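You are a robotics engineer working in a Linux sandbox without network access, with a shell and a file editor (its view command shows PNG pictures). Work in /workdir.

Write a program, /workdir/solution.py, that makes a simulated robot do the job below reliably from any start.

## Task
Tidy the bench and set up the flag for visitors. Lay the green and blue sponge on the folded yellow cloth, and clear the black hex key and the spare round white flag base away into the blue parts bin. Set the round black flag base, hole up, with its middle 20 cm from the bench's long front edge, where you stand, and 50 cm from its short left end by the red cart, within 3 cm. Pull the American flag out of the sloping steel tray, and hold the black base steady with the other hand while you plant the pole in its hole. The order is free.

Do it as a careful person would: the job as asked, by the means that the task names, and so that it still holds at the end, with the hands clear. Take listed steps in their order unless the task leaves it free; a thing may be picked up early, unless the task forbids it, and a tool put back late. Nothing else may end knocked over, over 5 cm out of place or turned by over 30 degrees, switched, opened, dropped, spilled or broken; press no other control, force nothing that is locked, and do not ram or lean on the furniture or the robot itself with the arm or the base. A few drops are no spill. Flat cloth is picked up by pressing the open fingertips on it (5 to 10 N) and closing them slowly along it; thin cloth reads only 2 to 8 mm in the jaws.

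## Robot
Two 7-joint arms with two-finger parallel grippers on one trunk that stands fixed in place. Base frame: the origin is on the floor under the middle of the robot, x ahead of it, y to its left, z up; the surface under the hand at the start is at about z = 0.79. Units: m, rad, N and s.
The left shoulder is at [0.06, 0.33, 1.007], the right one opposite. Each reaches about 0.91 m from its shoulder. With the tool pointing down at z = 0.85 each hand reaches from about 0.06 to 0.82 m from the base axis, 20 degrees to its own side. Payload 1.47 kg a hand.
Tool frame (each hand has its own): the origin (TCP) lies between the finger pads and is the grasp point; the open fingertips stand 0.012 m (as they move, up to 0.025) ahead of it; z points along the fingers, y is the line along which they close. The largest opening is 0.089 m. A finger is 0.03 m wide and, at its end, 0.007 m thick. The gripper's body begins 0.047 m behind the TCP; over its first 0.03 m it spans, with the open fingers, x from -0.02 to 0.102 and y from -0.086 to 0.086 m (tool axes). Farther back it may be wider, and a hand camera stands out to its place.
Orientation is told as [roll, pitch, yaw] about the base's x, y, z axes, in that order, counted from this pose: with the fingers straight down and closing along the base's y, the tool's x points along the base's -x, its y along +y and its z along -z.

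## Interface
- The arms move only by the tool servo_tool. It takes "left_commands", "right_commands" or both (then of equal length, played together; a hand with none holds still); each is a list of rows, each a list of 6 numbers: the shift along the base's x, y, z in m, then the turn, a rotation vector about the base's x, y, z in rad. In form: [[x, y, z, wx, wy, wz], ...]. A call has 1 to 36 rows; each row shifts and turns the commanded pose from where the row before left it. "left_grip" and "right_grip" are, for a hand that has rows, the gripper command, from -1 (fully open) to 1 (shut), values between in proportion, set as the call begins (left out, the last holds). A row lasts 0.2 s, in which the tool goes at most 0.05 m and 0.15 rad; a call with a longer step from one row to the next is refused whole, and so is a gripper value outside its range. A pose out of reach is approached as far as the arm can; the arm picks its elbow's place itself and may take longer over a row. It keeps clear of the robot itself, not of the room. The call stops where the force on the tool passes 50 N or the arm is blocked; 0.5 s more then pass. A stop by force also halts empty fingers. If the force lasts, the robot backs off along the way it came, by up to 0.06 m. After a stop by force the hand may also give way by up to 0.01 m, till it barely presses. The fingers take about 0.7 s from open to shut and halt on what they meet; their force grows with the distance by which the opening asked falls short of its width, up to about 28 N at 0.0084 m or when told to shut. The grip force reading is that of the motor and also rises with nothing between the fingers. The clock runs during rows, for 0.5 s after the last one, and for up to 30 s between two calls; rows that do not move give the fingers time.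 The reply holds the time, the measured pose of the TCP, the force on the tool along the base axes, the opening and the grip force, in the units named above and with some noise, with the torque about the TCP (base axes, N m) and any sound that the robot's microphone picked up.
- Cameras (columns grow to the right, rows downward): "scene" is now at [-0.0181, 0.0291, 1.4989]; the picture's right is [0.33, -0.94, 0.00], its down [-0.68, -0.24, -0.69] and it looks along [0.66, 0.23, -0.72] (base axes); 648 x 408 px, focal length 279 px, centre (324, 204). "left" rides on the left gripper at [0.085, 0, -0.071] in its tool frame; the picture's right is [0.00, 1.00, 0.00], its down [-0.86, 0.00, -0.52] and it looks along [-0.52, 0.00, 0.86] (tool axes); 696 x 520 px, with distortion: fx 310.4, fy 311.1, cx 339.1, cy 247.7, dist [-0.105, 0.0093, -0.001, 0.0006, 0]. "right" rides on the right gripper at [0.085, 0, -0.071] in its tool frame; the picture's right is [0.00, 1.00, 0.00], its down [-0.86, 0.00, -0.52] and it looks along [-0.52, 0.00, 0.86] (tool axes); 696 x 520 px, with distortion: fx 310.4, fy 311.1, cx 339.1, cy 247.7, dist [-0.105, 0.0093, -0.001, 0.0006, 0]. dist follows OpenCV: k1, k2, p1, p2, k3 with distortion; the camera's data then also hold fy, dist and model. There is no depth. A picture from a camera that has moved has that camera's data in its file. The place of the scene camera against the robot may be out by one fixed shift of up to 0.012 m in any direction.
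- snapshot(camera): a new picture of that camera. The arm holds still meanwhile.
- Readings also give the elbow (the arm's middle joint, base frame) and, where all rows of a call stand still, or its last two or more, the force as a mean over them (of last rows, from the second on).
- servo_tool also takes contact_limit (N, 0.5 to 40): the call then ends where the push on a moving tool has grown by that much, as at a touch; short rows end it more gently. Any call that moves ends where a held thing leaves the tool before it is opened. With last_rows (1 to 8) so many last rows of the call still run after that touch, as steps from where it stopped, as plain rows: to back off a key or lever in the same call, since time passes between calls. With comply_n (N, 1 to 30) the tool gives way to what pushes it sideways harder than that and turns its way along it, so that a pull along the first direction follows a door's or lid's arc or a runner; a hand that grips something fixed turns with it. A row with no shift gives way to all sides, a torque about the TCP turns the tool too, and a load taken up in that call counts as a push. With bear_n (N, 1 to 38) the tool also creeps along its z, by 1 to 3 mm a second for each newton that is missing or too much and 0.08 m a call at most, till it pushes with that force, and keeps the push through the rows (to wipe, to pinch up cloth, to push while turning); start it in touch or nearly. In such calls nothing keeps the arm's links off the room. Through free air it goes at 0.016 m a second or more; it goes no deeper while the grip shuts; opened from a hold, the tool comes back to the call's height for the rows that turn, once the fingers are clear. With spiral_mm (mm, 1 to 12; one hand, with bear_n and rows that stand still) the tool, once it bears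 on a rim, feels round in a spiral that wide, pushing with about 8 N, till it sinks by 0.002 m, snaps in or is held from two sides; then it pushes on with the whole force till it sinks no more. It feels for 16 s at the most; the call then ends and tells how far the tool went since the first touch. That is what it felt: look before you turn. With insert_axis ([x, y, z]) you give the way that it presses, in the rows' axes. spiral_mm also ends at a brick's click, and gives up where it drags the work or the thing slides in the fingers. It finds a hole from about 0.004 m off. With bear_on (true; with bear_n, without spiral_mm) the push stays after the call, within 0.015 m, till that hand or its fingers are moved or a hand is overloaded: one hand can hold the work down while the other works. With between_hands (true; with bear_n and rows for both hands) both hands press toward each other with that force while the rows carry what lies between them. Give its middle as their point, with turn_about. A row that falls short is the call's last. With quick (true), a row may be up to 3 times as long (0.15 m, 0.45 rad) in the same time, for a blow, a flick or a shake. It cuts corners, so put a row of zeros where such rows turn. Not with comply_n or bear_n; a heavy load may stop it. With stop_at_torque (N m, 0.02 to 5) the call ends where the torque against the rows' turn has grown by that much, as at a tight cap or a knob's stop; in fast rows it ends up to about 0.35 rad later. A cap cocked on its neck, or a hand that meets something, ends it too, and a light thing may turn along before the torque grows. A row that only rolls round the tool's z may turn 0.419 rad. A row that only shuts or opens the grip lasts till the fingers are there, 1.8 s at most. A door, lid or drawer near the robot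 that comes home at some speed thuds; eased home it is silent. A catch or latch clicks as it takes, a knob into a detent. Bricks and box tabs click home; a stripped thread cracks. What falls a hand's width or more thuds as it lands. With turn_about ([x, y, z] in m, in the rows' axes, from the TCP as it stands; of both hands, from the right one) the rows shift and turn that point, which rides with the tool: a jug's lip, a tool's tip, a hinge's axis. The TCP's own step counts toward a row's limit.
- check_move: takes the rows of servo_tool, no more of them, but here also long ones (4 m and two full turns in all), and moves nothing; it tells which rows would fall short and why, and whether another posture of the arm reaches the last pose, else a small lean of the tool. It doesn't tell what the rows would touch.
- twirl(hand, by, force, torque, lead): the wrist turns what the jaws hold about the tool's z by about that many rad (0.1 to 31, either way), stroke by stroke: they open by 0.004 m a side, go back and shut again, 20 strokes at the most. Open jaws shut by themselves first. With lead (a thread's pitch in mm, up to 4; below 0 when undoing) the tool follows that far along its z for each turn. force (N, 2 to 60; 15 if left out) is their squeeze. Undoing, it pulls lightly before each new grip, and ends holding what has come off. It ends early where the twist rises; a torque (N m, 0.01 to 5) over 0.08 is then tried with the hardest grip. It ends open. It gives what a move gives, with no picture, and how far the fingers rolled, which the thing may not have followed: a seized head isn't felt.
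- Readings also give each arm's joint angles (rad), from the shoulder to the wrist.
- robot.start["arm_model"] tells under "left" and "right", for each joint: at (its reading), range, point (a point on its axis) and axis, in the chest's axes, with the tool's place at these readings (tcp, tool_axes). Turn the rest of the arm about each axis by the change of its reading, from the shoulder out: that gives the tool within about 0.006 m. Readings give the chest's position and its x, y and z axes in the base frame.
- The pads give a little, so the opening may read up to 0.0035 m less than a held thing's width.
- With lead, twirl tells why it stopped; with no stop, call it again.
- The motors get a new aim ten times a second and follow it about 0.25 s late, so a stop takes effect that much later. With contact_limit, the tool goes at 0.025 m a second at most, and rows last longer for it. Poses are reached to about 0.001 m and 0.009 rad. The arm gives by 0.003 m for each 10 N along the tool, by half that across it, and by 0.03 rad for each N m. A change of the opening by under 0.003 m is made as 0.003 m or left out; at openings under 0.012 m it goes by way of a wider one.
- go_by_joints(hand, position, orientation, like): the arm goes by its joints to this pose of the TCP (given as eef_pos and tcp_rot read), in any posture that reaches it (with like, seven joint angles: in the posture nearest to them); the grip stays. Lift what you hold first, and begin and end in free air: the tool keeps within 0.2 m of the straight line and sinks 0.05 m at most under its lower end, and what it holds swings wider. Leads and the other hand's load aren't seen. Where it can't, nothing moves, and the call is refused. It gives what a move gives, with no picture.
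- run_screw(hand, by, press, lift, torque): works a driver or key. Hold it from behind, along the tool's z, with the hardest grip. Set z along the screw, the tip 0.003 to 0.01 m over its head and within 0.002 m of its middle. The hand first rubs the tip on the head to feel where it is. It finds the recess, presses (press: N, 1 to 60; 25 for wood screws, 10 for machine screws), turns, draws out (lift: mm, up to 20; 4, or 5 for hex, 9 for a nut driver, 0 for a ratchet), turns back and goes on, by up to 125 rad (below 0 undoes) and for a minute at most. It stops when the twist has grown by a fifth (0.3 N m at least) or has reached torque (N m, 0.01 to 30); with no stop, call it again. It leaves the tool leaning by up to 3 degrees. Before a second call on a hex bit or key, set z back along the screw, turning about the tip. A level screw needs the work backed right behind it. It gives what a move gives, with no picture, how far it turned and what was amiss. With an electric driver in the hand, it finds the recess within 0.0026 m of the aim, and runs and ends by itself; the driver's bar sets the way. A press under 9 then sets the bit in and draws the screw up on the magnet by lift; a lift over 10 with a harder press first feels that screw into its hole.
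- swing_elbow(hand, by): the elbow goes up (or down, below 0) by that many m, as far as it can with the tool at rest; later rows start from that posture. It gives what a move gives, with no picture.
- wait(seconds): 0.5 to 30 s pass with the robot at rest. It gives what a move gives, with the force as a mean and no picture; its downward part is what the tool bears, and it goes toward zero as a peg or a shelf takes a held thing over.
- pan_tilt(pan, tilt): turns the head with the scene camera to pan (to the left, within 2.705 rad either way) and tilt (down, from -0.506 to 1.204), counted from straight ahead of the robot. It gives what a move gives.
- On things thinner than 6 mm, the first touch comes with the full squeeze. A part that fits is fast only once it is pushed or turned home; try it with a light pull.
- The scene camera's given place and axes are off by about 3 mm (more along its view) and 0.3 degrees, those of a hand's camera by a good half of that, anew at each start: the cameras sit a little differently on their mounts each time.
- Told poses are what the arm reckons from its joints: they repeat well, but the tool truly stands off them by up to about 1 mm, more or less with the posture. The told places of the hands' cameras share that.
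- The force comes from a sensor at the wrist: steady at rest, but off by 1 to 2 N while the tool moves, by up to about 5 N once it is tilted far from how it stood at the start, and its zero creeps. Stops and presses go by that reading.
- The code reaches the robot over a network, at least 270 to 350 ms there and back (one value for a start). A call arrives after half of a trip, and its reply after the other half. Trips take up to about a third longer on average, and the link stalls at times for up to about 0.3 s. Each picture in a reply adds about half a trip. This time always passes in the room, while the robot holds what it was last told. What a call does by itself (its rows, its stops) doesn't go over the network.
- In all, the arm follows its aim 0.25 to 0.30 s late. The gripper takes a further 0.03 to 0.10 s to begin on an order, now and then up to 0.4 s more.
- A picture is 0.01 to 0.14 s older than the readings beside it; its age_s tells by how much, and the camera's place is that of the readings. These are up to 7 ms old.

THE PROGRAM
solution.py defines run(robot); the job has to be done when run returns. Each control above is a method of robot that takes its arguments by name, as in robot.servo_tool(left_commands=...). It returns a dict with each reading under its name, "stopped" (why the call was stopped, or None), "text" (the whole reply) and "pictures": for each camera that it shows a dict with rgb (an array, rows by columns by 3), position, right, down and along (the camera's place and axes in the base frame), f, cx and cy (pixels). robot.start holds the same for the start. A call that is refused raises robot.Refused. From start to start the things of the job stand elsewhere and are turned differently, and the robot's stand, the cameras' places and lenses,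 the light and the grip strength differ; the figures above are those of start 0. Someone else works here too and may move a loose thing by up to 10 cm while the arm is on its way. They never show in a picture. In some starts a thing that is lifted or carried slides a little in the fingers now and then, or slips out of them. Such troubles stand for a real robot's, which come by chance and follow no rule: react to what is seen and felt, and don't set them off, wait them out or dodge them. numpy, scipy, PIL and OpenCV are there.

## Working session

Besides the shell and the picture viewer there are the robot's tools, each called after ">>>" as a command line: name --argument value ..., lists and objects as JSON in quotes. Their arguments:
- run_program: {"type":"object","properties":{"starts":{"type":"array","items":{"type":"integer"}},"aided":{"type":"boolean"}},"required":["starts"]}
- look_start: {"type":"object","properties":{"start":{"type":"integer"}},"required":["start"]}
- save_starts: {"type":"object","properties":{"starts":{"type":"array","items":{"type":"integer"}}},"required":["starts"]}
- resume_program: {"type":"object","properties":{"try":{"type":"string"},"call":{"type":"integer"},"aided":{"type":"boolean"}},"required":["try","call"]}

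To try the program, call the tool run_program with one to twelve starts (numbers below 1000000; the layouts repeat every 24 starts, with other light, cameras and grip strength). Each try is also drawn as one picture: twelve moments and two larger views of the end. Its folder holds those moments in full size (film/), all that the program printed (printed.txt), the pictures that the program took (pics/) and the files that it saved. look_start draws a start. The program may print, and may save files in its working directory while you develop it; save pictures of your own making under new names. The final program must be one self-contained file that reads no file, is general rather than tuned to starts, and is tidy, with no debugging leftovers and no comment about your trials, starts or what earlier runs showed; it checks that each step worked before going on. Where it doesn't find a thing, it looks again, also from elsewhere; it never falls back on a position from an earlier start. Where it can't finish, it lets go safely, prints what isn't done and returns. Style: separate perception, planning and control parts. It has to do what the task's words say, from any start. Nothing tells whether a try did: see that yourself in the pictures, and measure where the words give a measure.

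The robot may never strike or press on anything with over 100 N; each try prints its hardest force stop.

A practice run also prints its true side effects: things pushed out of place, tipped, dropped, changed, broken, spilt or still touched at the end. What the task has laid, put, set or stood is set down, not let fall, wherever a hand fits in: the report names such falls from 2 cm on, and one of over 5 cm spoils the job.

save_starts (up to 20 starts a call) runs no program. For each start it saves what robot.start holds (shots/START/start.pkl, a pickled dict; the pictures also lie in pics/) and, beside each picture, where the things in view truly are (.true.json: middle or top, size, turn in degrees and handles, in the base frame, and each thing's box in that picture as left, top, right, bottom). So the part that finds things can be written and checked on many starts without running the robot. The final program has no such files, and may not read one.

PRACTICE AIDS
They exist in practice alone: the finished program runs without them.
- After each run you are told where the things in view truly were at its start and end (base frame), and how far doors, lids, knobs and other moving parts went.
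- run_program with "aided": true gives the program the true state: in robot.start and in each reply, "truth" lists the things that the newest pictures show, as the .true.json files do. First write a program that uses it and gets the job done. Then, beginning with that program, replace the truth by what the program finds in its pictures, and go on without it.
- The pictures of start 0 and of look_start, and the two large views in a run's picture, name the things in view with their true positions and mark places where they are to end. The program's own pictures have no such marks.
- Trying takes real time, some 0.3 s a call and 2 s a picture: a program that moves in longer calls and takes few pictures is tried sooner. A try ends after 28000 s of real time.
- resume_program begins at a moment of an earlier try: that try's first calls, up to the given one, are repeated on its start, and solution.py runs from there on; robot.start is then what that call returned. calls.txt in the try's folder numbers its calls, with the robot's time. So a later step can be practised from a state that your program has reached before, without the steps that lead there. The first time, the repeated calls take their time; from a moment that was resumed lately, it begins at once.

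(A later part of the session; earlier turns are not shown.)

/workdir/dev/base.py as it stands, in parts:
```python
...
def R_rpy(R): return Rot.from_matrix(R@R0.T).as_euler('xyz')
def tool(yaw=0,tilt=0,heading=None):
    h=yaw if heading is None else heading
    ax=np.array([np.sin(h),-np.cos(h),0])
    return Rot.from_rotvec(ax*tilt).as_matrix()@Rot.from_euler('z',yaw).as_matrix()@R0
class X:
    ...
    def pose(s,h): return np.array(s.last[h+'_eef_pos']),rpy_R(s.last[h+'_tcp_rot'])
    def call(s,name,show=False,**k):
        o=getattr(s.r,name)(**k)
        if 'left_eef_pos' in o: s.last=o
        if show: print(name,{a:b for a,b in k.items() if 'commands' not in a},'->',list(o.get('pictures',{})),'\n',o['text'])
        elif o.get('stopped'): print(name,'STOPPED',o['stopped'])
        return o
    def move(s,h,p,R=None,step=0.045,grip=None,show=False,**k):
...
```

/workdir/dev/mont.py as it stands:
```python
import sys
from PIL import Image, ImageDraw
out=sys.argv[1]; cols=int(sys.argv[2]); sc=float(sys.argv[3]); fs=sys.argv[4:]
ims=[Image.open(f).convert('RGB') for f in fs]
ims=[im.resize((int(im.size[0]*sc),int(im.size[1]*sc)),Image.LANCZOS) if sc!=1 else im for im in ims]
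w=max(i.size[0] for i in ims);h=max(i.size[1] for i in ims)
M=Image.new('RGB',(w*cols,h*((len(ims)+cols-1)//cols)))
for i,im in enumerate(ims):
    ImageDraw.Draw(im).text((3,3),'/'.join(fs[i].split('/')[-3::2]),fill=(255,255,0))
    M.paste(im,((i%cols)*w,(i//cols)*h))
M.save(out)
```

View /tmp/a.png

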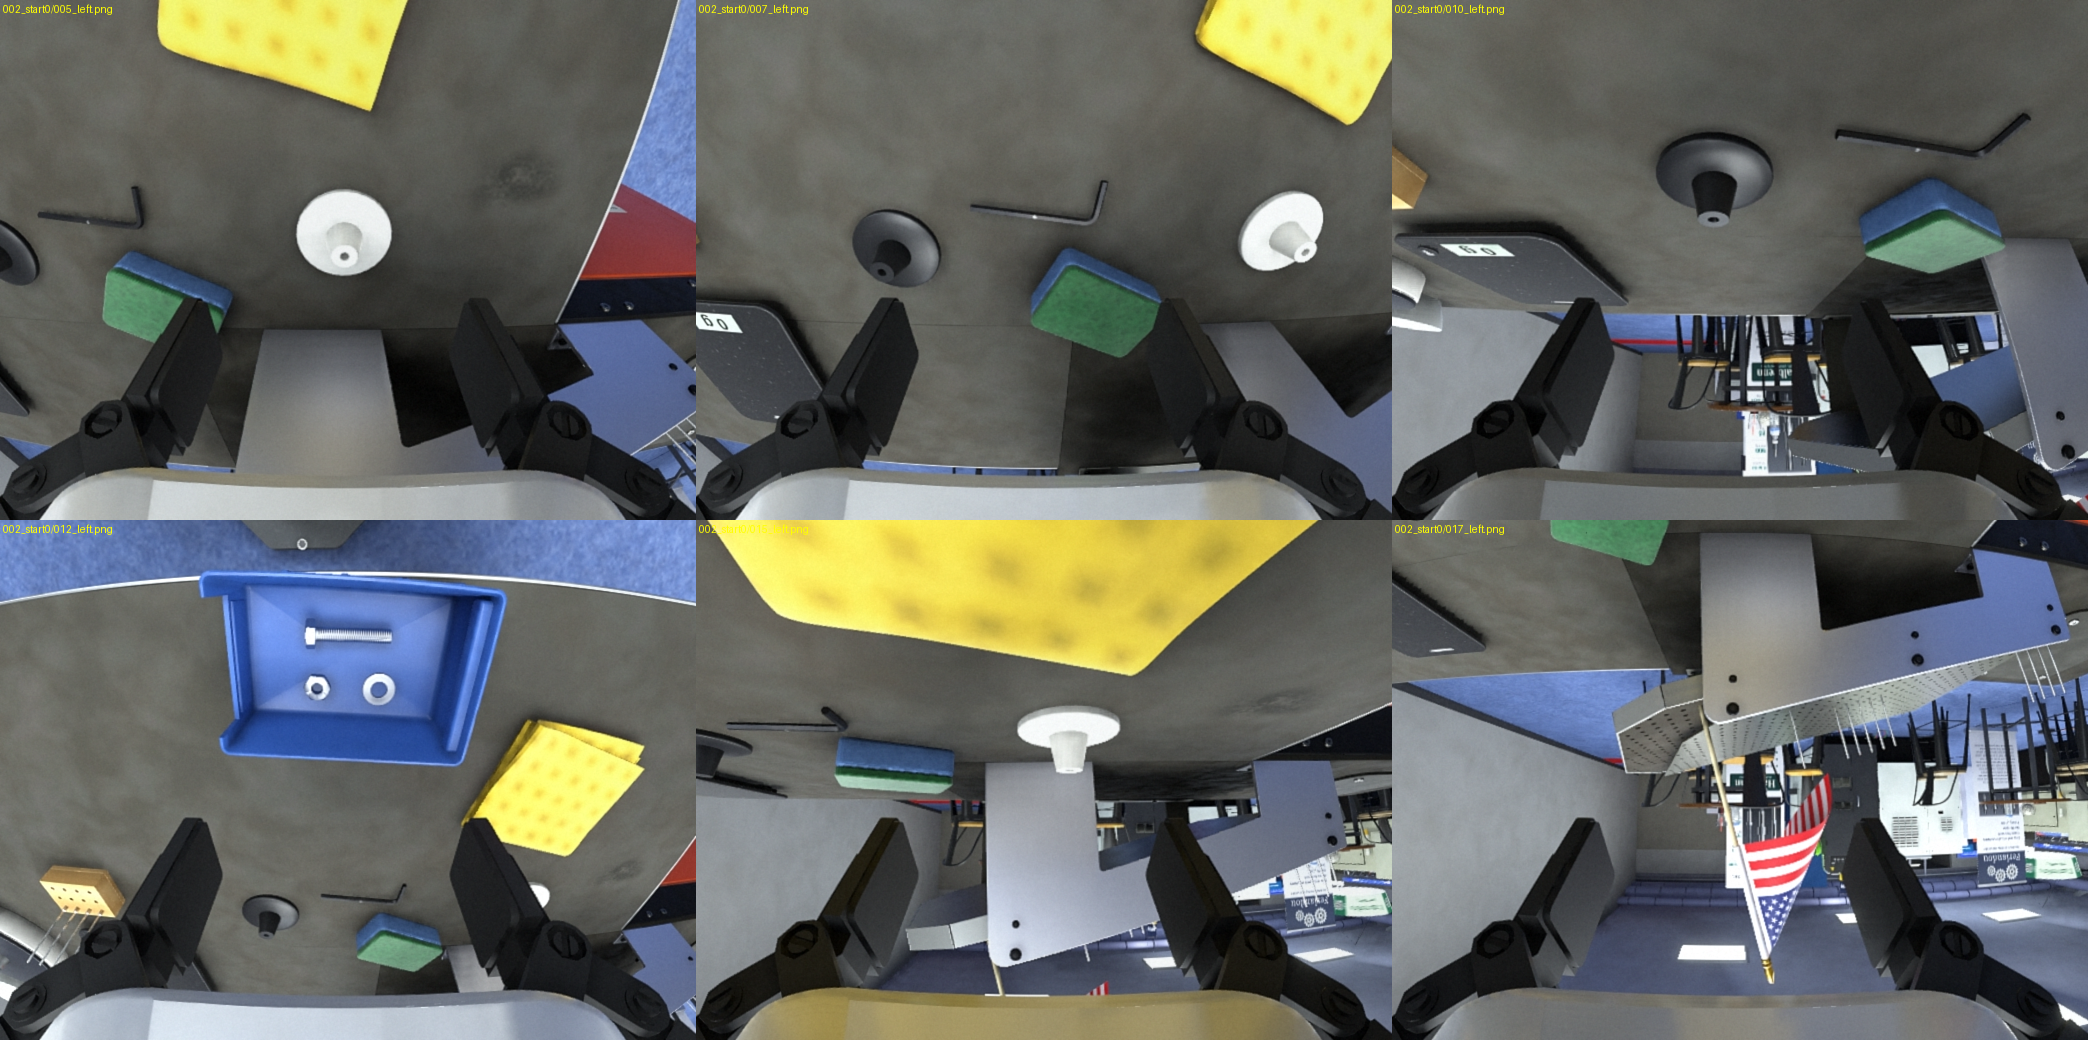

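View /tmp/b.png

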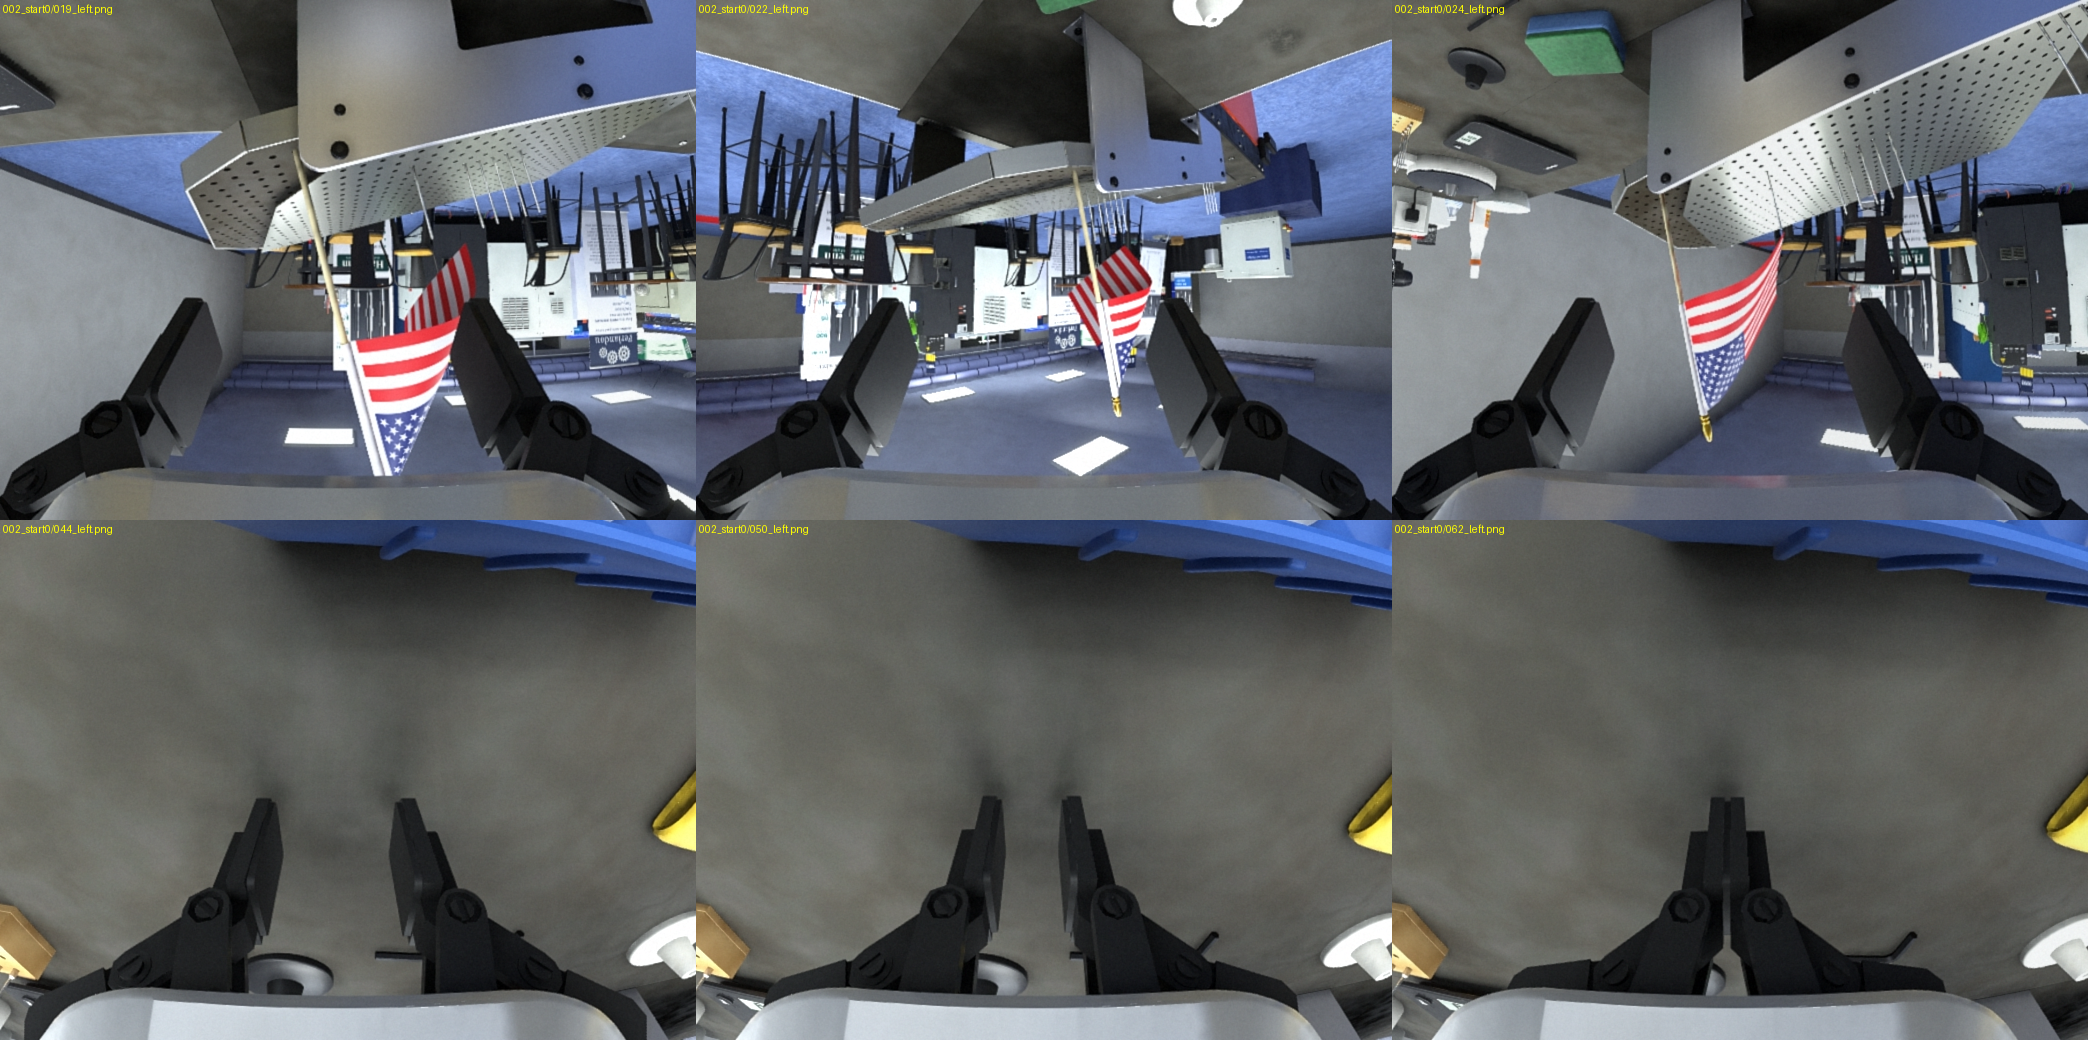

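```bash
cd /workdir; cat > dev/cam.py <<'EOF'
import numpy as np, cv2, json
from PIL import Image
class Cam:
    def __init__(s,d):
        s.rgb=d['rgb']; s.p=np.array(d['position'],float)
        R=np.array([d['right'],d['down'],d['along']],float); u,_,vt=np.linalg.svd(R); s.R=u@vt
        s.K=np.array([[d['f'],0,d['cx']],[0,d.get('fy',d['f']),d['cy']],[0,0,1.]]); s.d=np.array(d.get('dist',[0]*5),float)
    def ray(s,uv):
        uv=np.array(uv,float).reshape(-1,1,2)
        n=cv2.undistortPointsIter(uv,s.K,s.d,None,None,(3,30,1e-9)).reshape(-1,2)
        r=np.c_[n,np.ones(len(n))]@s.R
        return r/np.linalg.norm(r,axis=1,keepdims=True)
    def proj(s,P):
        c=(np.array(P,float).reshape(-1,3)-s.p)@s.R.T
        return cv2.projectPoints(c,np.zeros(3),np.zeros(3),s.K,s.d)[0].reshape(-1,2)
    def plane(s,uv,z):
        r=s.ray(uv); return s.p+r*((z-s.p[2])/r[:,2])[:,None]
def loadd(f):
    d=json.load(open(f.replace('.png','')+'.json')); d['rgb']=np.array(Image.open(f.replace('.png','')+'.png').convert('RGB')); return d
def load(f): return Cam(loadd(f))
def tri(obs):
    A=np.zeros((3,3));b=np.zeros(3)
    for c,uv in obs:
        r=c.ray(uv)[0]; M=np.eye(3)-np.outer(r,r); A+=M; b+=M@c.p
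    P=np.linalg.solve(A,b)
    return np.round(P,4),[np.round(c.proj(P)[0]-uv,1).tolist() for c,uv in obs]
def crop(f,x0,y0,x1,y1,k=4,step=10):
    im=np.array(Image.open(f).convert('RGB'))[y0:y1,x0:x1]
    im=cv2.resize(im,None,fx=k,fy=k,interpolation=cv2.INTER_CUBIC)
    for x in range((x0+step-1)//step*step,x1,step):
        X=int((x-x0+.5)*k); cv2.line(im,(X,0),(X,6),(255,255,0)); 
        if x%(2*step)==0: cv2.putText(im,str(x),(X-12,18),0,.35,(255,255,0))
    for y in range((y0+step-1)//step*step,y1,step):
        Y=int((y-y0+.5)*k); cv2.line(im,(0,Y),(6,Y),(255,255,0)); 
        if y%(2*step)==0: cv2.putText(im,str(y),(8,Y+4),0,.35,(255,255,0))
    return im
def hstack(ims,out):
    h=max(i.shape[0] for i in ims)
    Image.fromarray(np.hstack([np.pad(i,((0,h-i.shape[0]),(0,4),(0,0))) for i in ims])).save(out)
EOF
cd dev; python3 -c "
from cam import *
P='../runs/002_start0/pics/'
c17,c19,c22,c24,c15,c5,c7,c10,c0=[load(P+f'{n:03d}_left') for n in (17,19,22,24,15,5,7,10,0)]
print('finial',tri([(c17,(1771-1392,982-520)),(c22,(1118-696,416)),(c24,(1708-1392,441))]))
print('sleeve low',tri([(c17,(1740-1392,846-520)),(c19,(345,344)),(c22,(1101-696,302)),(c24,(1682-1392,305))]))
print('foot',tri([(c19,(296,152)),(c22,(1075-696,169))]))
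print('screw big',tri([(c17,(1732-1392,708-520)),(c19,(340,149)),(c22,(1114-696,181)),(c24,(1666-1392,178))]))
print('screw2',tri([(c17,(1917-1392,659-520)),(c19,(585,91)),(c22,(1185-696,175)),(c24,(1852-1392,80))]))
print('plate corner',tri([(c17,(1706-1392,724-520)),(c19,(300,174)),(c22,(1096-696,193)),(c24,(1648-1392,197))]))
print('leg foot',c5.plane([(264,330),(381,330)],0.79), c17.plane([(1701-1392,534-520),(1811-1392,534-520),(1976-1392,550-520)],.79))
print('tray far tip',tri([(c17,(1627-1392,772-520)),(c19,(214,248)),(c22,(866-696,232)),(c0,(271,474))]))
print('tray corner',tri([(c17,(1613-1392,715-520)),(c19,(183,163)),(c22,(990-696,152)),(c0,(266,396))]))
print('tray corner2',tri([(c17,(1661-1392,686-520)),(c19,(240,121)),(c22,(1066-696,142))]))
print('left top',tri([(c17,(2069-1392,640-520)),(c22,(1224-696,181))]))
print('cloth tip',tri([(c17,(1830-1392,773-520)),(c19,(466,243)),(c22,(1124-696,247)),(c24,(1783-1392,235))]))
print('bench corner',c0.plane([(491,97),(470,200),(300,95)],.79))
hstack([crop(P+'005_left.png',280,175,410,290,5),crop(P+'010_left.png',250,120,400,240,5),crop(P+'015_left.png',310,175,440,265,5)],'/tmp/a.png')
hstack([crop(P+'019_left.png',220,100,400,370,4),crop(P+'022_left.png',330,120,490,330,5)],'/tmp/b.png')
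"
```

```text
finial (array([0.7778, 0.3148, 1.2146]), [[-0.1, 0.0], [0.7, 1.5], [0.6, -1.9]])
sleeve low (array([0.7758, 0.2851, 1.092 ]), [[-1.9, 0.3], [2.0, -0.8], [0.4, 1.4], [0.3, -1.2]])
foot (array([0.7761, 0.2493, 0.961 ]), [[-0.3, -2.3], [-0.4, 1.6]])
screw big (array([0.7514, 0.2796, 0.9722]), [[0.4, -0.2], [-1.0, 0.0], [-0.1, 0.9], [-0.1, -0.7]])
screw2 (array([0.7514, 0.4516, 0.9222]), [[0.6, -0.1], [-0.7, -0.4], [-0.2, 0.6], [-0.3, -0.5]])
plate corner (array([0.7548, 0.2557, 0.987 ]), [[-1.1, 1.5], [0.3, -0.1], [0.6, -0.8], [0.7, -0.5]])
leg foot [[0.75274405 0.24699451 0.79      ]
 [0.75215146 0.35841796 0.79      ]] [[0.75133235 0.24781211 0.79      ]
 [0.74945789 0.35754658 0.79      ]
 [0.74990258 0.53964319 0.79      ]]
tray far tip (array([1.0137, 0.1143, 1.0057]), [[8.0, 3.9], [11.2, 4.0], [3.8, 0.9], [-14.0, -8.1]])
tray corner (array([0.7923, 0.1596, 0.965 ]), [[1.0, -0.6], [0.2, 3.1], [-1.6, 3.4], [-0.0, -2.8]])
tray corner2 (array([0.7549, 0.2155, 0.9501]), [[-0.3, -0.5], [0.2, -0.4], [-0.1, 0.8]])
left top (array([0.7593, 0.6515, 0.8802]), [[-0.0, -0.6], [-0.1, 0.3]])
cloth tip (array([0.8069, 0.3782, 1.0237]), [[-1.9, 1.2], [-0.7, 1.9], [1.1, 0.2], [1.5, -3.2]])
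bench corner [[0.30636908 0.53408763 0.79      ]
 [0.48011795 0.53345094 0.79      ]
 [0.30841475 0.23680835 0.79      ]]
```

View /tmp/a.png

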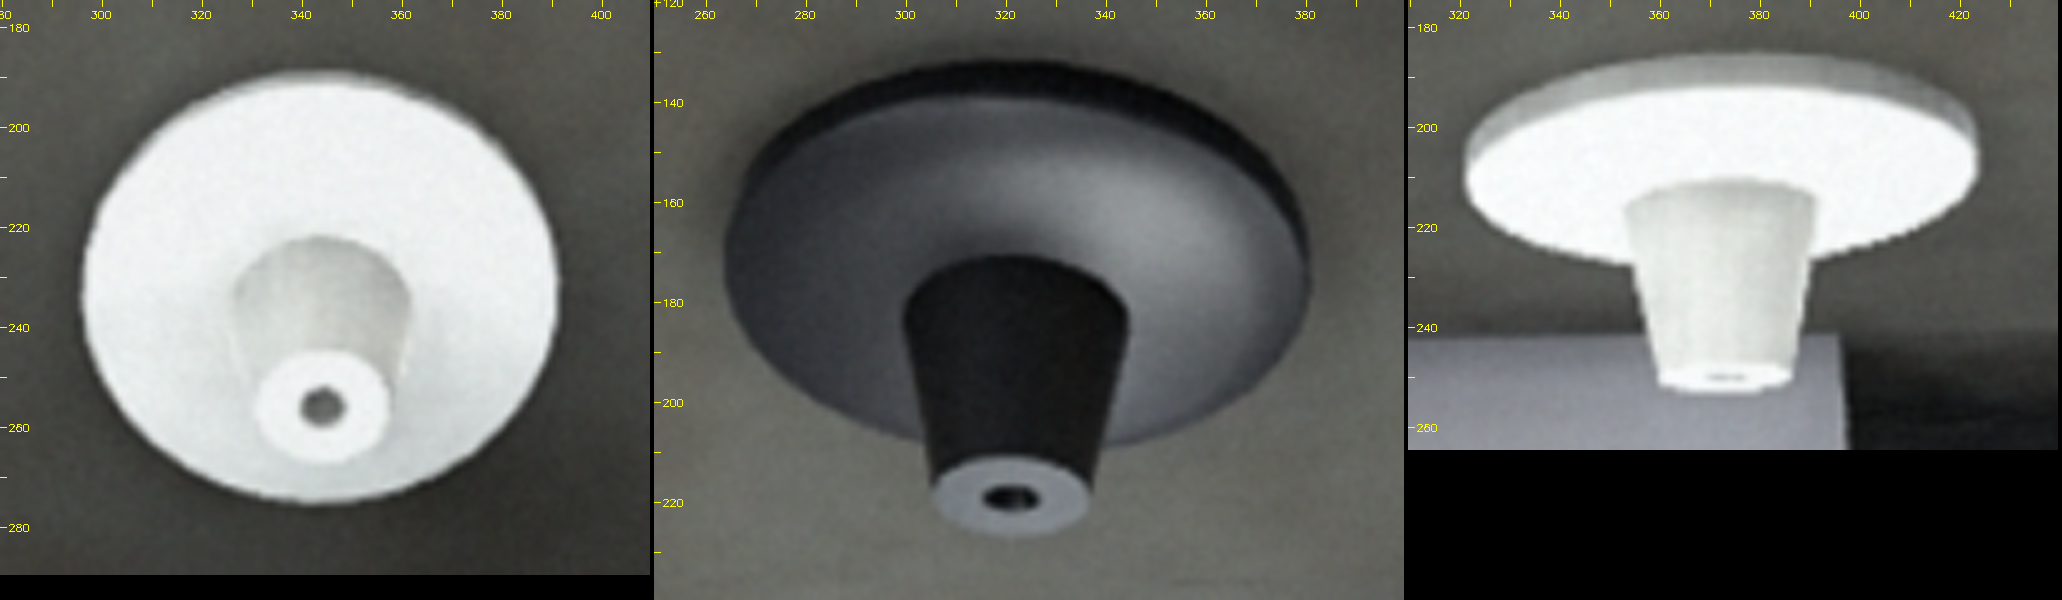

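View /tmp/b.png

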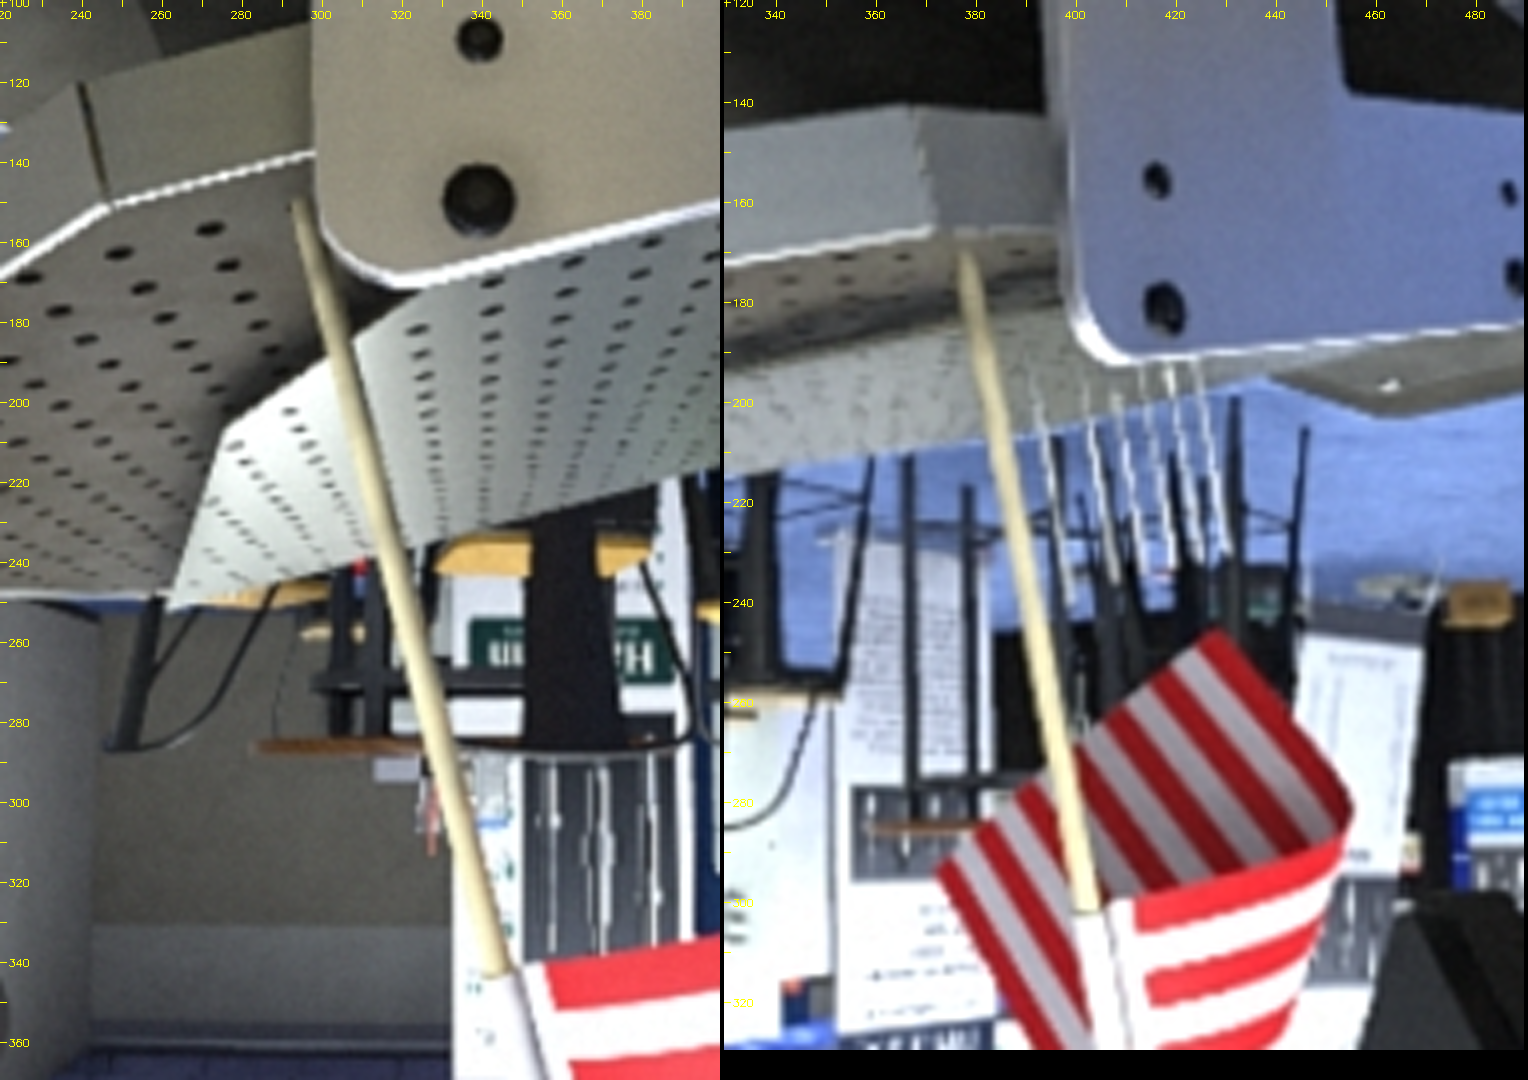

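```bash
cd /workdir; cat > dev/kin.py <<'EOF'
def skew(a): return np.array([[0,-a[2],a[1]],[a[2],0,-a[0]],[-a[1],a[0],0]])
class Arm:
    def __init__(s,start,h):
        m=start['arm_model'][h]; c=np.array(start['chest position']); A=np.array(start['chest axes']).T
        s.at=np.array(m['at']); s.lo,s.hi=np.array(m['range']).T
        s.pt=np.array(m['point'])@A.T+c; ax=np.array(m['axis'])@A.T; s.ax=ax/np.linalg.norm(ax,axis=1,keepdims=True)
        s.tcp=A@np.array(m['tcp'])+c; u,_,v=np.linalg.svd(A@np.array(m['tool_axes']).T); s.R=u@v
        s.K=[skew(a) for a in s.ax]; s.side=1 if h=='left' else -1
    def links(s,q):
        q=np.atleast_2d(q); n=len(q); R=np.tile(np.eye(3),(n,1,1)); t=np.zeros((n,3)); Rs=[];ts=[]
        for i in range(7):
            d=(q[:,i]-s.at[i])[:,None,None]; E=np.eye(3)+np.sin(d)*s.K[i]+(1-np.cos(d))*(s.K[i]@s.K[i])
            t=t+np.einsum('nij,nj->ni',R,s.pt[i]-E@s.pt[i]); R=R@E; Rs.append(R); ts.append(t)
        return np.stack(Rs,1),np.stack(ts,1)
    def fk(s,q):
        R,t=s.links(q); return R[:,6]@s.tcp+t[:,6],R[:,6]@s.R
    def jac(s,q):
        R,t=s.links(q); p=R[:,6]@s.tcp+t[:,6]; a=np.einsum('nkij,kj->nki',R,s.ax); o=np.einsum('nkij,kj->nki',R,s.pt)+t
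        return p,R[:,6]@s.R,np.concatenate([np.cross(a,p[:,None]-o),a],2).transpose(0,2,1)
    def ik(s,p,R,seed,it=60):
        q=np.array(np.atleast_2d(seed),float)
        for k in range(it):
            pp,RR,J=s.jac(q); e=np.c_[p-pp,Rot.from_matrix(R@RR.transpose(0,2,1)).as_rotvec()]
            dq=np.einsum('nji,nj->ni',J,np.linalg.solve(J@J.transpose(0,2,1)+1e-4*np.eye(6),e[...,None])[...,0])
            dq*=np.minimum(1,0.3/(np.abs(dq).max(1,keepdims=True)+1e-9)); q=np.clip(q+dq,s.lo+.05,s.hi-.05)
        return q,np.linalg.norm(e,axis=1)
    def natural(s,p,R):
        h=np.arctan2(p[1]-s.pt[0][1],p[0]-s.pt[0][0])*s.ax[0][2]
        seeds=np.array([[h+a,0.2,b,1.4,0,1.2,c] for a,b in ((0,0),(.5,-.5),(-.5,.5)) for c in (-2.6,-1.3,0,1.3,2.6)])
        q,e=s.ik(p,R,seeds); cost=e*1e3+np.abs(q[:,2])+.3*np.abs(q[:,4])+.1*np.abs(q[:,6]); i=np.argmin(cost); return q[i],e[i]
def goj(x,arm,h,p,R,show=False):
    q,e=arm.natural(np.array(p,float),R); t=x.last['time']; q0=np.array(x.last[h+'_joint angles'])
    try: o=x.call('go_by_joints',show=show,hand=h,position=list(p),orientation=list(R_rpy(R)),like=list(q))
    except x.r.Refused as ex: print('refused',p,np.round(q,2),ex); return
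    p1,R1=x.pose(h)
    print('goj',h,p,'e',round(e,4),'q',np.round(q,2),'dq',np.round(np.array(o[h+'_joint angles'])-q,3),'err',np.round(p1-p,4),round(np.linalg.norm(Rot.from_matrix(R@R1.T).as_rotvec()),3),'dt',round(o['time']-t,1),'span',round(np.abs(q-q0).max(),2),'fkerr',np.round(arm.fk(np.array(o[h+'_joint angles']))[0][0]-p1,4),'F',o[h+'_ft_force'])
EOF
cat dev/base.py dev/kin.py - > solution.py <<'EOF'
def run(robot):
    x=X(robot); L=Arm(robot.start,'left'); Rr=Arm(robot.start,'right'); log={}
    def snap(c):
        p=x.snap(c); log[len(log)]=(c,{k:v for k,v in p.items()},{k:v for k,v in x.last.items() if k not in('pictures','text')})
    goj(x,Rr,'right',[0.4,-0.3,1.15],tool(np.pi/2,0.0),show=True)
    x.call('pan_tilt',pan=0.3,tilt=0.7)
    goj(x,L,'left',[0.42,0.2,1.0],tool(-np.pi/2))
    goj(x,Rr,'right',[0.42,-0.02,1.06],tool(np.pi/2,1.0))
    snap('right'); snap('scene')
    goj(x,L,'left',[0.42,0.2,1.0],tool(-np.pi)); snap('right'); snap('scene')
    x.call('servo_tool',left_commands=[[0]*6],left_grip=1); snap('right')
    goj(x,L,'left',[0.42,0.2,1.0],tool(-np.pi/2)); snap('right'); snap('scene')
    x.call('servo_tool',left_commands=[[0]*6],left_grip=0); snap('right')
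    goj(x,L,'left',[0.42,0.2,1.0],tool(np.pi/2)); snap('right')
    goj(x,L,'left',[0.42,0.2,1.0],tool(np.pi)); snap('right')
    goj(x,Rr,'right',[0.42,-0.15,1.15],tool(np.pi/2,1.0)); snap('right')
    goj(x,L,'left',[0.62,0.15,0.95],tool(np.pi)); snap('right'); snap('scene')
    x.move('left',[0.62,0.15,0.85]); x.move('left',[0.62,0.15,0.95]); x.move('left',[0.42,0.0,0.95]); x.move('left',[0.42,0.4,0.95]); snap('scene')
    for i in range(6): x.move('left',np.array(x.pose('left')[0])+[0.0005,0,0])
    for i in range(6): o=x.call('servo_tool',left_commands=[[0,0.0005,0,0,0,0]]); print(o['left_eef_pos'],o['left_tcp_rot'])
    for i in range(3): o=x.call('servo_tool',left_commands=[[0,0,0,0,0,0]]); print(o['left_eef_pos'],o['left_tcp_rot'])
    pickle.dump(log,open('log.pkl','wb'))
EOF
```

```text
(no output)
```

>>> run_program --starts '[0]'

```text
start 0: the program ran to its end; ended at 65 s after 45 calls; force stops 0; side effects: none; picture: runs/003_start0/film.png
truly, at the start (base frame, m): sponge middle [0.713, 0.174, 0.806]; folded cleaning cloth middle [0.478, 0.298, 0.8], turned -106.0 degrees; flag desk stand middle [0.668, 0.011, 0.806], turned 26.0 degrees; demo bench top [0.69, -0.16, 0.79], turned -90.0 degrees; small american flag middle [0.778, 0.282, 1.081], turned 124.0 degrees; black stand's hole top [0.668, 0.011, 0.797], turned 26.0 degrees; flag desk stand middle [0.651, 0.325, 0.806], turned -115.0 degrees; parts bin middle [0.361, 0.103, 0.822], turned -3.0 degrees; hex key middle [0.622, 0.125, 0.792], turned 82.0 degrees
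truly, at the end (base frame, m): sponge middle [0.713, 0.174, 0.806]; folded cleaning cloth middle [0.478, 0.298, 0.8], turned -106.0 degrees; flag desk stand middle [0.668, 0.011, 0.806], turned 26.0 degrees; demo bench top [0.69, -0.16, 0.79], turned -90.0 degrees; small american flag middle [0.778, 0.282, 1.081], turned 124.0 degrees; black stand's hole top [0.668, 0.011, 0.797], turned 26.0 degrees; flag desk stand middle [0.651, 0.325, 0.806], turned -115.0 degrees; parts bin middle [0.361, 0.103, 0.822], turned -3.0 degrees; hex key middle [0.622, 0.125, 0.792], turned 82.0 degrees; washer middle [0.384, 0.127, 0.795], turned 87.0 degrees; bolt middle [0.346, 0.104, 0.803], turned 87.0 degrees; nut middle [0.382, 0.082, 0.798], turned 87.0 degrees; locating pin middle [0.648, -0.197, 0.845], turned -90.0 degrees; locating pin middle [0.648, -0.215, 0.845], turned -90.0 degrees; locating pin middle [0.648, -0.233, 0.845], turned -90.0 degrees; flag cloth middle [0.797, 0.341, 1.105], its own corners [[0.775, 0.289, 1.092], [0.807, 0.379, 1.024], [0.879, 0.346, 1.088], [0.776, 0.314, 1.189]], 35% lying open
.0002  0.0004] F [-0.3, 0.5, -0.4]
goj right [0.42, -0.15, 1.15] e 0.0 q [-0.18 -0.4   0.09  2.18  1.03  1.54  1.33] dq [ 0.015 -0.004 -0.013  0.004 -0.004 -0.009  0.002] err [ 0.     -0.0007  0.0003] 0.006 dt 2.3 span 0.68 fkerr [ 0.0001 -0.0001 -0.0002] F [0.7, -0.7, -0.9]
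goj left [0.62, 0.15, 0.95] e 0.0 q [ 0.33  0.41 -0.02  1.54  0.01  1.18  0.3 ] dq [-0.001  0.006  0.002 -0.005 -0.001  0.005  0.   ] err [ 0.0003 -0.0003 -0.001 ] 0.005 dt 2.3 span 0.72 fkerr [-0.0003  0.     -0.0006] F [0.0, 0.2, -0.4]
move left [0.62 0.15 0.85] err [-0.0004  0.0004  0.0004] 0.004 q [0.325, 0.513, -0.017, 1.688, 0.01, 0.942, 0.304] w 0.0447 F [-0.4, 0.1, -0.1] t 42.5 []
move left [0.62 0.15 0.95] err [-0.0002  0.0004  0.    ] 0.0 q [0.325, 0.414, -0.016, 1.545, 0.007, 1.185, 0.307] w 0.0447 F [0.0, 0.2, -0.6] t 43.9 []
move left [0.42 0.   0.95] err [ 0.0008 -0.      0.0009] 0.005 q [0.588, 0.08, 0.159, 1.995, -0.017, 1.068, 0.756] w 0.0447 F [-0.3, 0.1, -0.5] t 46.0 []
move left [0.42 0.4  0.95] err [-0.0011 -0.0006 -0.0004] 0.007 q [0.211, -0.356, -0.374, 2.424, -0.143, 1.056, -0.072] w 0.0447 F [-0.5, -0.1, -0.2] t 48.6 []
move left [0.419 0.399 0.95 ] err [ 0.0004 -0.0001 -0.0003] 0.004 q [0.211, -0.351, -0.372, 2.421, -0.145, 1.056, -0.068] w 0.0447 F [-0.4, 0.0, 0.0] t 50.1 []
move left [0.42  0.399 0.949] err [-0.0005  0.      0.0001] 0.0 q [0.211, -0.353, -0.372, 2.423, -0.145, 1.056, -0.066] w 0.0447 F [-0.4, 0.0, 0.0] t 51.2 []
move left [0.42  0.399 0.949] err [0.0005 0.0002 0.    ] 0.0 q [0.211, -0.347, -0.372, 2.419, -0.143, 1.054, -0.068] w 0.0447 F [-0.2, 0.2, 0.1] t 52.2 []
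move left [0.421 0.4   0.949] err [-0.0005  0.      0.0001] 0.0 q [0.211, -0.349, -0.372, 2.419, -0.143, 1.054, -0.068] w 0.0447 F [-0.5, 0.3, 0.1] t 53.2 []
move left [0.421 0.4   0.95 ] err [ 0.001  -0.0009 -0.0001] 0.0 q [0.213, -0.344, -0.372, 2.416, -0.141, 1.054, -0.068] w 0.0447 F [-0.3, 0.3, 0.0] t 54.3 []
move left [0.423 0.399 0.949] err [-0.0005  0.0001  0.    ] 0.0 q [0.213, -0.344, -0.372, 2.416, -0.141, 1.054, -0.068] w 0.0447 F [-0.4, 0.3, 0.0] t 55.3 []
[0.4219, 0.3997, 0.9495] [0.0, -0.002, 3.142]
[0.4226, 0.3999, 0.9494] [0.0, -0.002, -3.142]
[0.4226, 0.3999, 0.9494] [0.0, -0.002, -3.142]
[0.4223, 0.401, 0.9493] [0.0, -0.002, -3.142]
[0.4224, 0.4009, 0.9493] [0.0, -0.002, -3.142]
[0.4223, 0.402, 0.9495] [0.0, -0.002, -3.142]
[0.4223, 0.4019, 0.9496] [0.0, -0.002, -3.142]
[0.4223, 0.4019, 0.9495] [0.0, -0.002, -3.142]
[0.4223, 0.4019, 0.9495] [0.0, -0.002, -3.142]
```

```bash
cd /workdir; cat runs/003_start0/printed.txt | cut -c1-300 | head -36; P=runs/003_start0/pics; ls $P | grep png | tr '\n' ' '; python3 dev/mont.py /tmp/a.png 3 1 $(ls $P/*_right.png | tail -n +2); python3 dev/mont.py /tmp/b.png 3 1 $(ls $P/*_scene.png | tail -n +2)
```

```text
go_by_joints {'hand': 'right', 'position': [0.4, -0.3, 1.15], 'orientation': [np.float64(0.0), np.float64(0.0), np.float64(1.5707963267948963)], 'like': [np.float64(0.08138654371399812), np.float64(-0.41774751800911925), np.float64(0.00530052785670731), np.float64(1.919913995933282), np.float64(0.00
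 time: 5.3
left_eef_pos: [0.3543, 0.298, 1.236]
left_tcp_rot: [0.0, 0.0, 0.0]
left_ft_force: [0.1, -0.1, -0.1]
left_wrist_torque: [0.0, 0.01, 0.0]
left_width: 0.0889
left_grip_force: 0.0
left_joint angles: [1.449, -0.716, -0.635, 1.627, -0.463, 2.077, -2.438]
left_elbow: [0.071, 0.4931, 1.256]
right_eef_pos: [0.3997, -0.3003, 1.1506]
right_tcp_rot: [-0.002, -0.004, 1.569]
right_ft_force: [-0.1, 0.0, -0.2]
right_wrist_torque: [0.0, -0.02, 0.0]
right_width: 0.0889
right_grip_force: 0.1
right_joint angles: [0.051, -0.421, 0.024, 1.922, 0.014, 1.639, 1.648]
right_elbow: [-0.0121, -0.332, 1.296]
chest position: [0.0, -0.0001, 1.0069]
chest axes: [[1.0, 0.0, 0.0], [0.0, 1.0, 0.0], [0.0, 0.0, 1.0]]
head pan, tilt: [0.333, 0.803]
goj right [0.4, -0.3, 1.15] e 0.0 q [ 0.08 -0.42  0.01  1.92  0.    1.64  1.66] dq [-0.03  -0.003  0.019  0.002  0.012 -0.001 -0.009] err [-0.0003 -0.0003  0.0006] 0.005 dt 5.3 span 3.96 fkerr [-0.0003 -0.0002 -0.0004] F [-0.1, 0.0, -0.2]
goj left [0.42, 0.2, 1.0] e 0.0 q [ 0.35 -0.31  0.    2.26  0.    1.19  1.92] dq [ 0.009  0.002 -0.006  0.001 -0.003 -0.002  0.006] err [ 0.0002 -0.0006 -0.0003] 0.003 dt 5.8 span 4.35 fkerr [-0.0002 -0.0001 -0.0005] F [0.0, -0.3, 0.2]
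goj right [0.42, -0.02, 1.06] e 0.0 q [ 0.52 -0.28 -0.13  2.34  1.14  0.98  1.32] dq [-0.026  0.004  0.021 -0.004  0.     0.01  -0.003] err [-0.0001  0.0004 -0.0008] 0.005 dt 2.4 span 1.13 fkerr [ 0.0003 -0.0006  0.0005] F [0.5, -0.5, -0.5]
goj left [0.42, 0.2, 1.0] e 0.0 q [ 0.35 -0.31 -0.    2.26 -0.    1.19  0.35] dq [ 0.003  0.    -0.002  0.001 -0.002 -0.001  0.006] err [ 0.0002 -0.0002 -0.0001] 0.003 dt 3.7 span 1.57 fkerr [-0.0003 -0.     -0.0004] F [0.0, 0.1, 0.0]
goj left [0.42, 0.2, 1.0] e 0.0 q [ 0.35 -0.31  0.    2.26  0.    1.19  1.92] dq [-0.048  0.001  0.043  0.001  0.014 -0.002 -0.009] err [ 0.0003  0.0003 -0.0002] 0.004 dt 3.3 span 1.57 fkerr [-0.     -0.0004 -0.0003] F [-0.2, 0.3, -0.6]
goj left [0.42, 0.2, 1.0] e 0.0 q [ 0.35 -0.31 -0.    2.26 -0.    1.19 -1.22] dq [ 0.026  0.001 -0.022  0.001 -0.009 -0.002  0.008] err [ 0.0003 -0.0002 -0.0003] 0.002 dt 5.0 span 3.13 fkerr [-0.0001 -0.     -0.0002] F [-0.3, 0.2, 0.0]
goj left [0.42, 0.2, 1.0] e 0.0 q [ 0.35 -0.31 -0.    2.26 -0.    1.19  0.35] dq [-0.05   0.001  0.045 -0.001  0.015 -0.001 -0.01 ] err [ 0.0001 -0.0004 -0.0005] 0.0 dt 3.3 span 1.56 fkerr [ 0.0003 -0.0002  0.0004] F [-0.3, 0.5, -0.4]
goj right [0.42, -0.15, 1.15] e 0.0 q [-0.18 -0.4   0.09  2.18  1.03  1.54  1.33] dq [ 0.015 -0.004 -0.013  0.004 -0.004 -0.009  0.002] err [ 0.     -0.0007  0.0003] 0.006 dt 2.3 span 0.68 fkerr [ 0.0001 -0.0001 -0.0002] F [0.7, -0.7, -0.9]
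goj left [0.62, 0.15, 0.95] e 0.0 q [ 0.33  0.41 -0.02  1.54  0.01  1.18  0.3 ] dq [-0.001  0.006  0.002 -0.005 -0.001  0.005  0.   ] err [ 0.0003 -0.0003 -0.001 ] 0.005 dt 2.3 span 0.72 fkerr [-0.0003  0.     -0.0006] F [0.0, 0.2, -0.4]
move left [0.62 0.15 0.85] err [-0.0004  0.0004  0.0004] 0.004 q [0.325, 0.513, -0.017, 1.688, 0.01, 0.942, 0.304] w 0.0447 F [-0.4, 0.1, -0.1] t 42.5 []
move left [0.62 0.15 0.95] err [-0.0002  0.0004  0.    ] 0.0 q [0.325, 0.414, -0.016, 1.545, 0.007, 1.185, 0.307] w 0.0447 F [0.0, 0.2, -0.6] t 43.9 []
move left [0.42 0.   0.95] err [ 0.0008 -0.      0.0009] 0.005 q [0.588, 0.08, 0.159, 1.995, -0.017, 1.068, 0.756] w 0.0447 F [-0.3, 0.1, -0.5] t 46.0 []
move left [0.42 0.4  0.95] err [-0.0011 -0.0006 -0.0004] 0.007 q [0.211, -0.356, -0.374, 2.424, -0.143, 1.056, -0.072] w 0.0447 F [-0.5, -0.1, -0.2] t 48.6 []
move left [0.419 0.399 0.95 ] err [ 0.0004 -0.0001 -0.0003] 0.004 q [0.211, -0.351, -0.372, 2.421, -0.145, 1.056, -0.068] w 0.0447 F [-0.4, 0.0, 0.0] t 50.1 []
move left [0.42  0.399 0.949] err [-0.0005  0.      0.0001] 0.0 q [0.211, -0.353, -0.372, 2.423, -0.145, 1.056, -0.066] w 0.0447 F [-0.4, 0.0, 0.0] t 51.2 []
000_left.png 000_right.png 000_scene.png 007_right.png 008_scene.png 010_right.png 011_scene.png 013_right.png 016_right.png 017_scene.png 019_right.png 022_right.png 024_right.png 027_right.png 029_right.png 030_scene.png 036_scene.png 
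```

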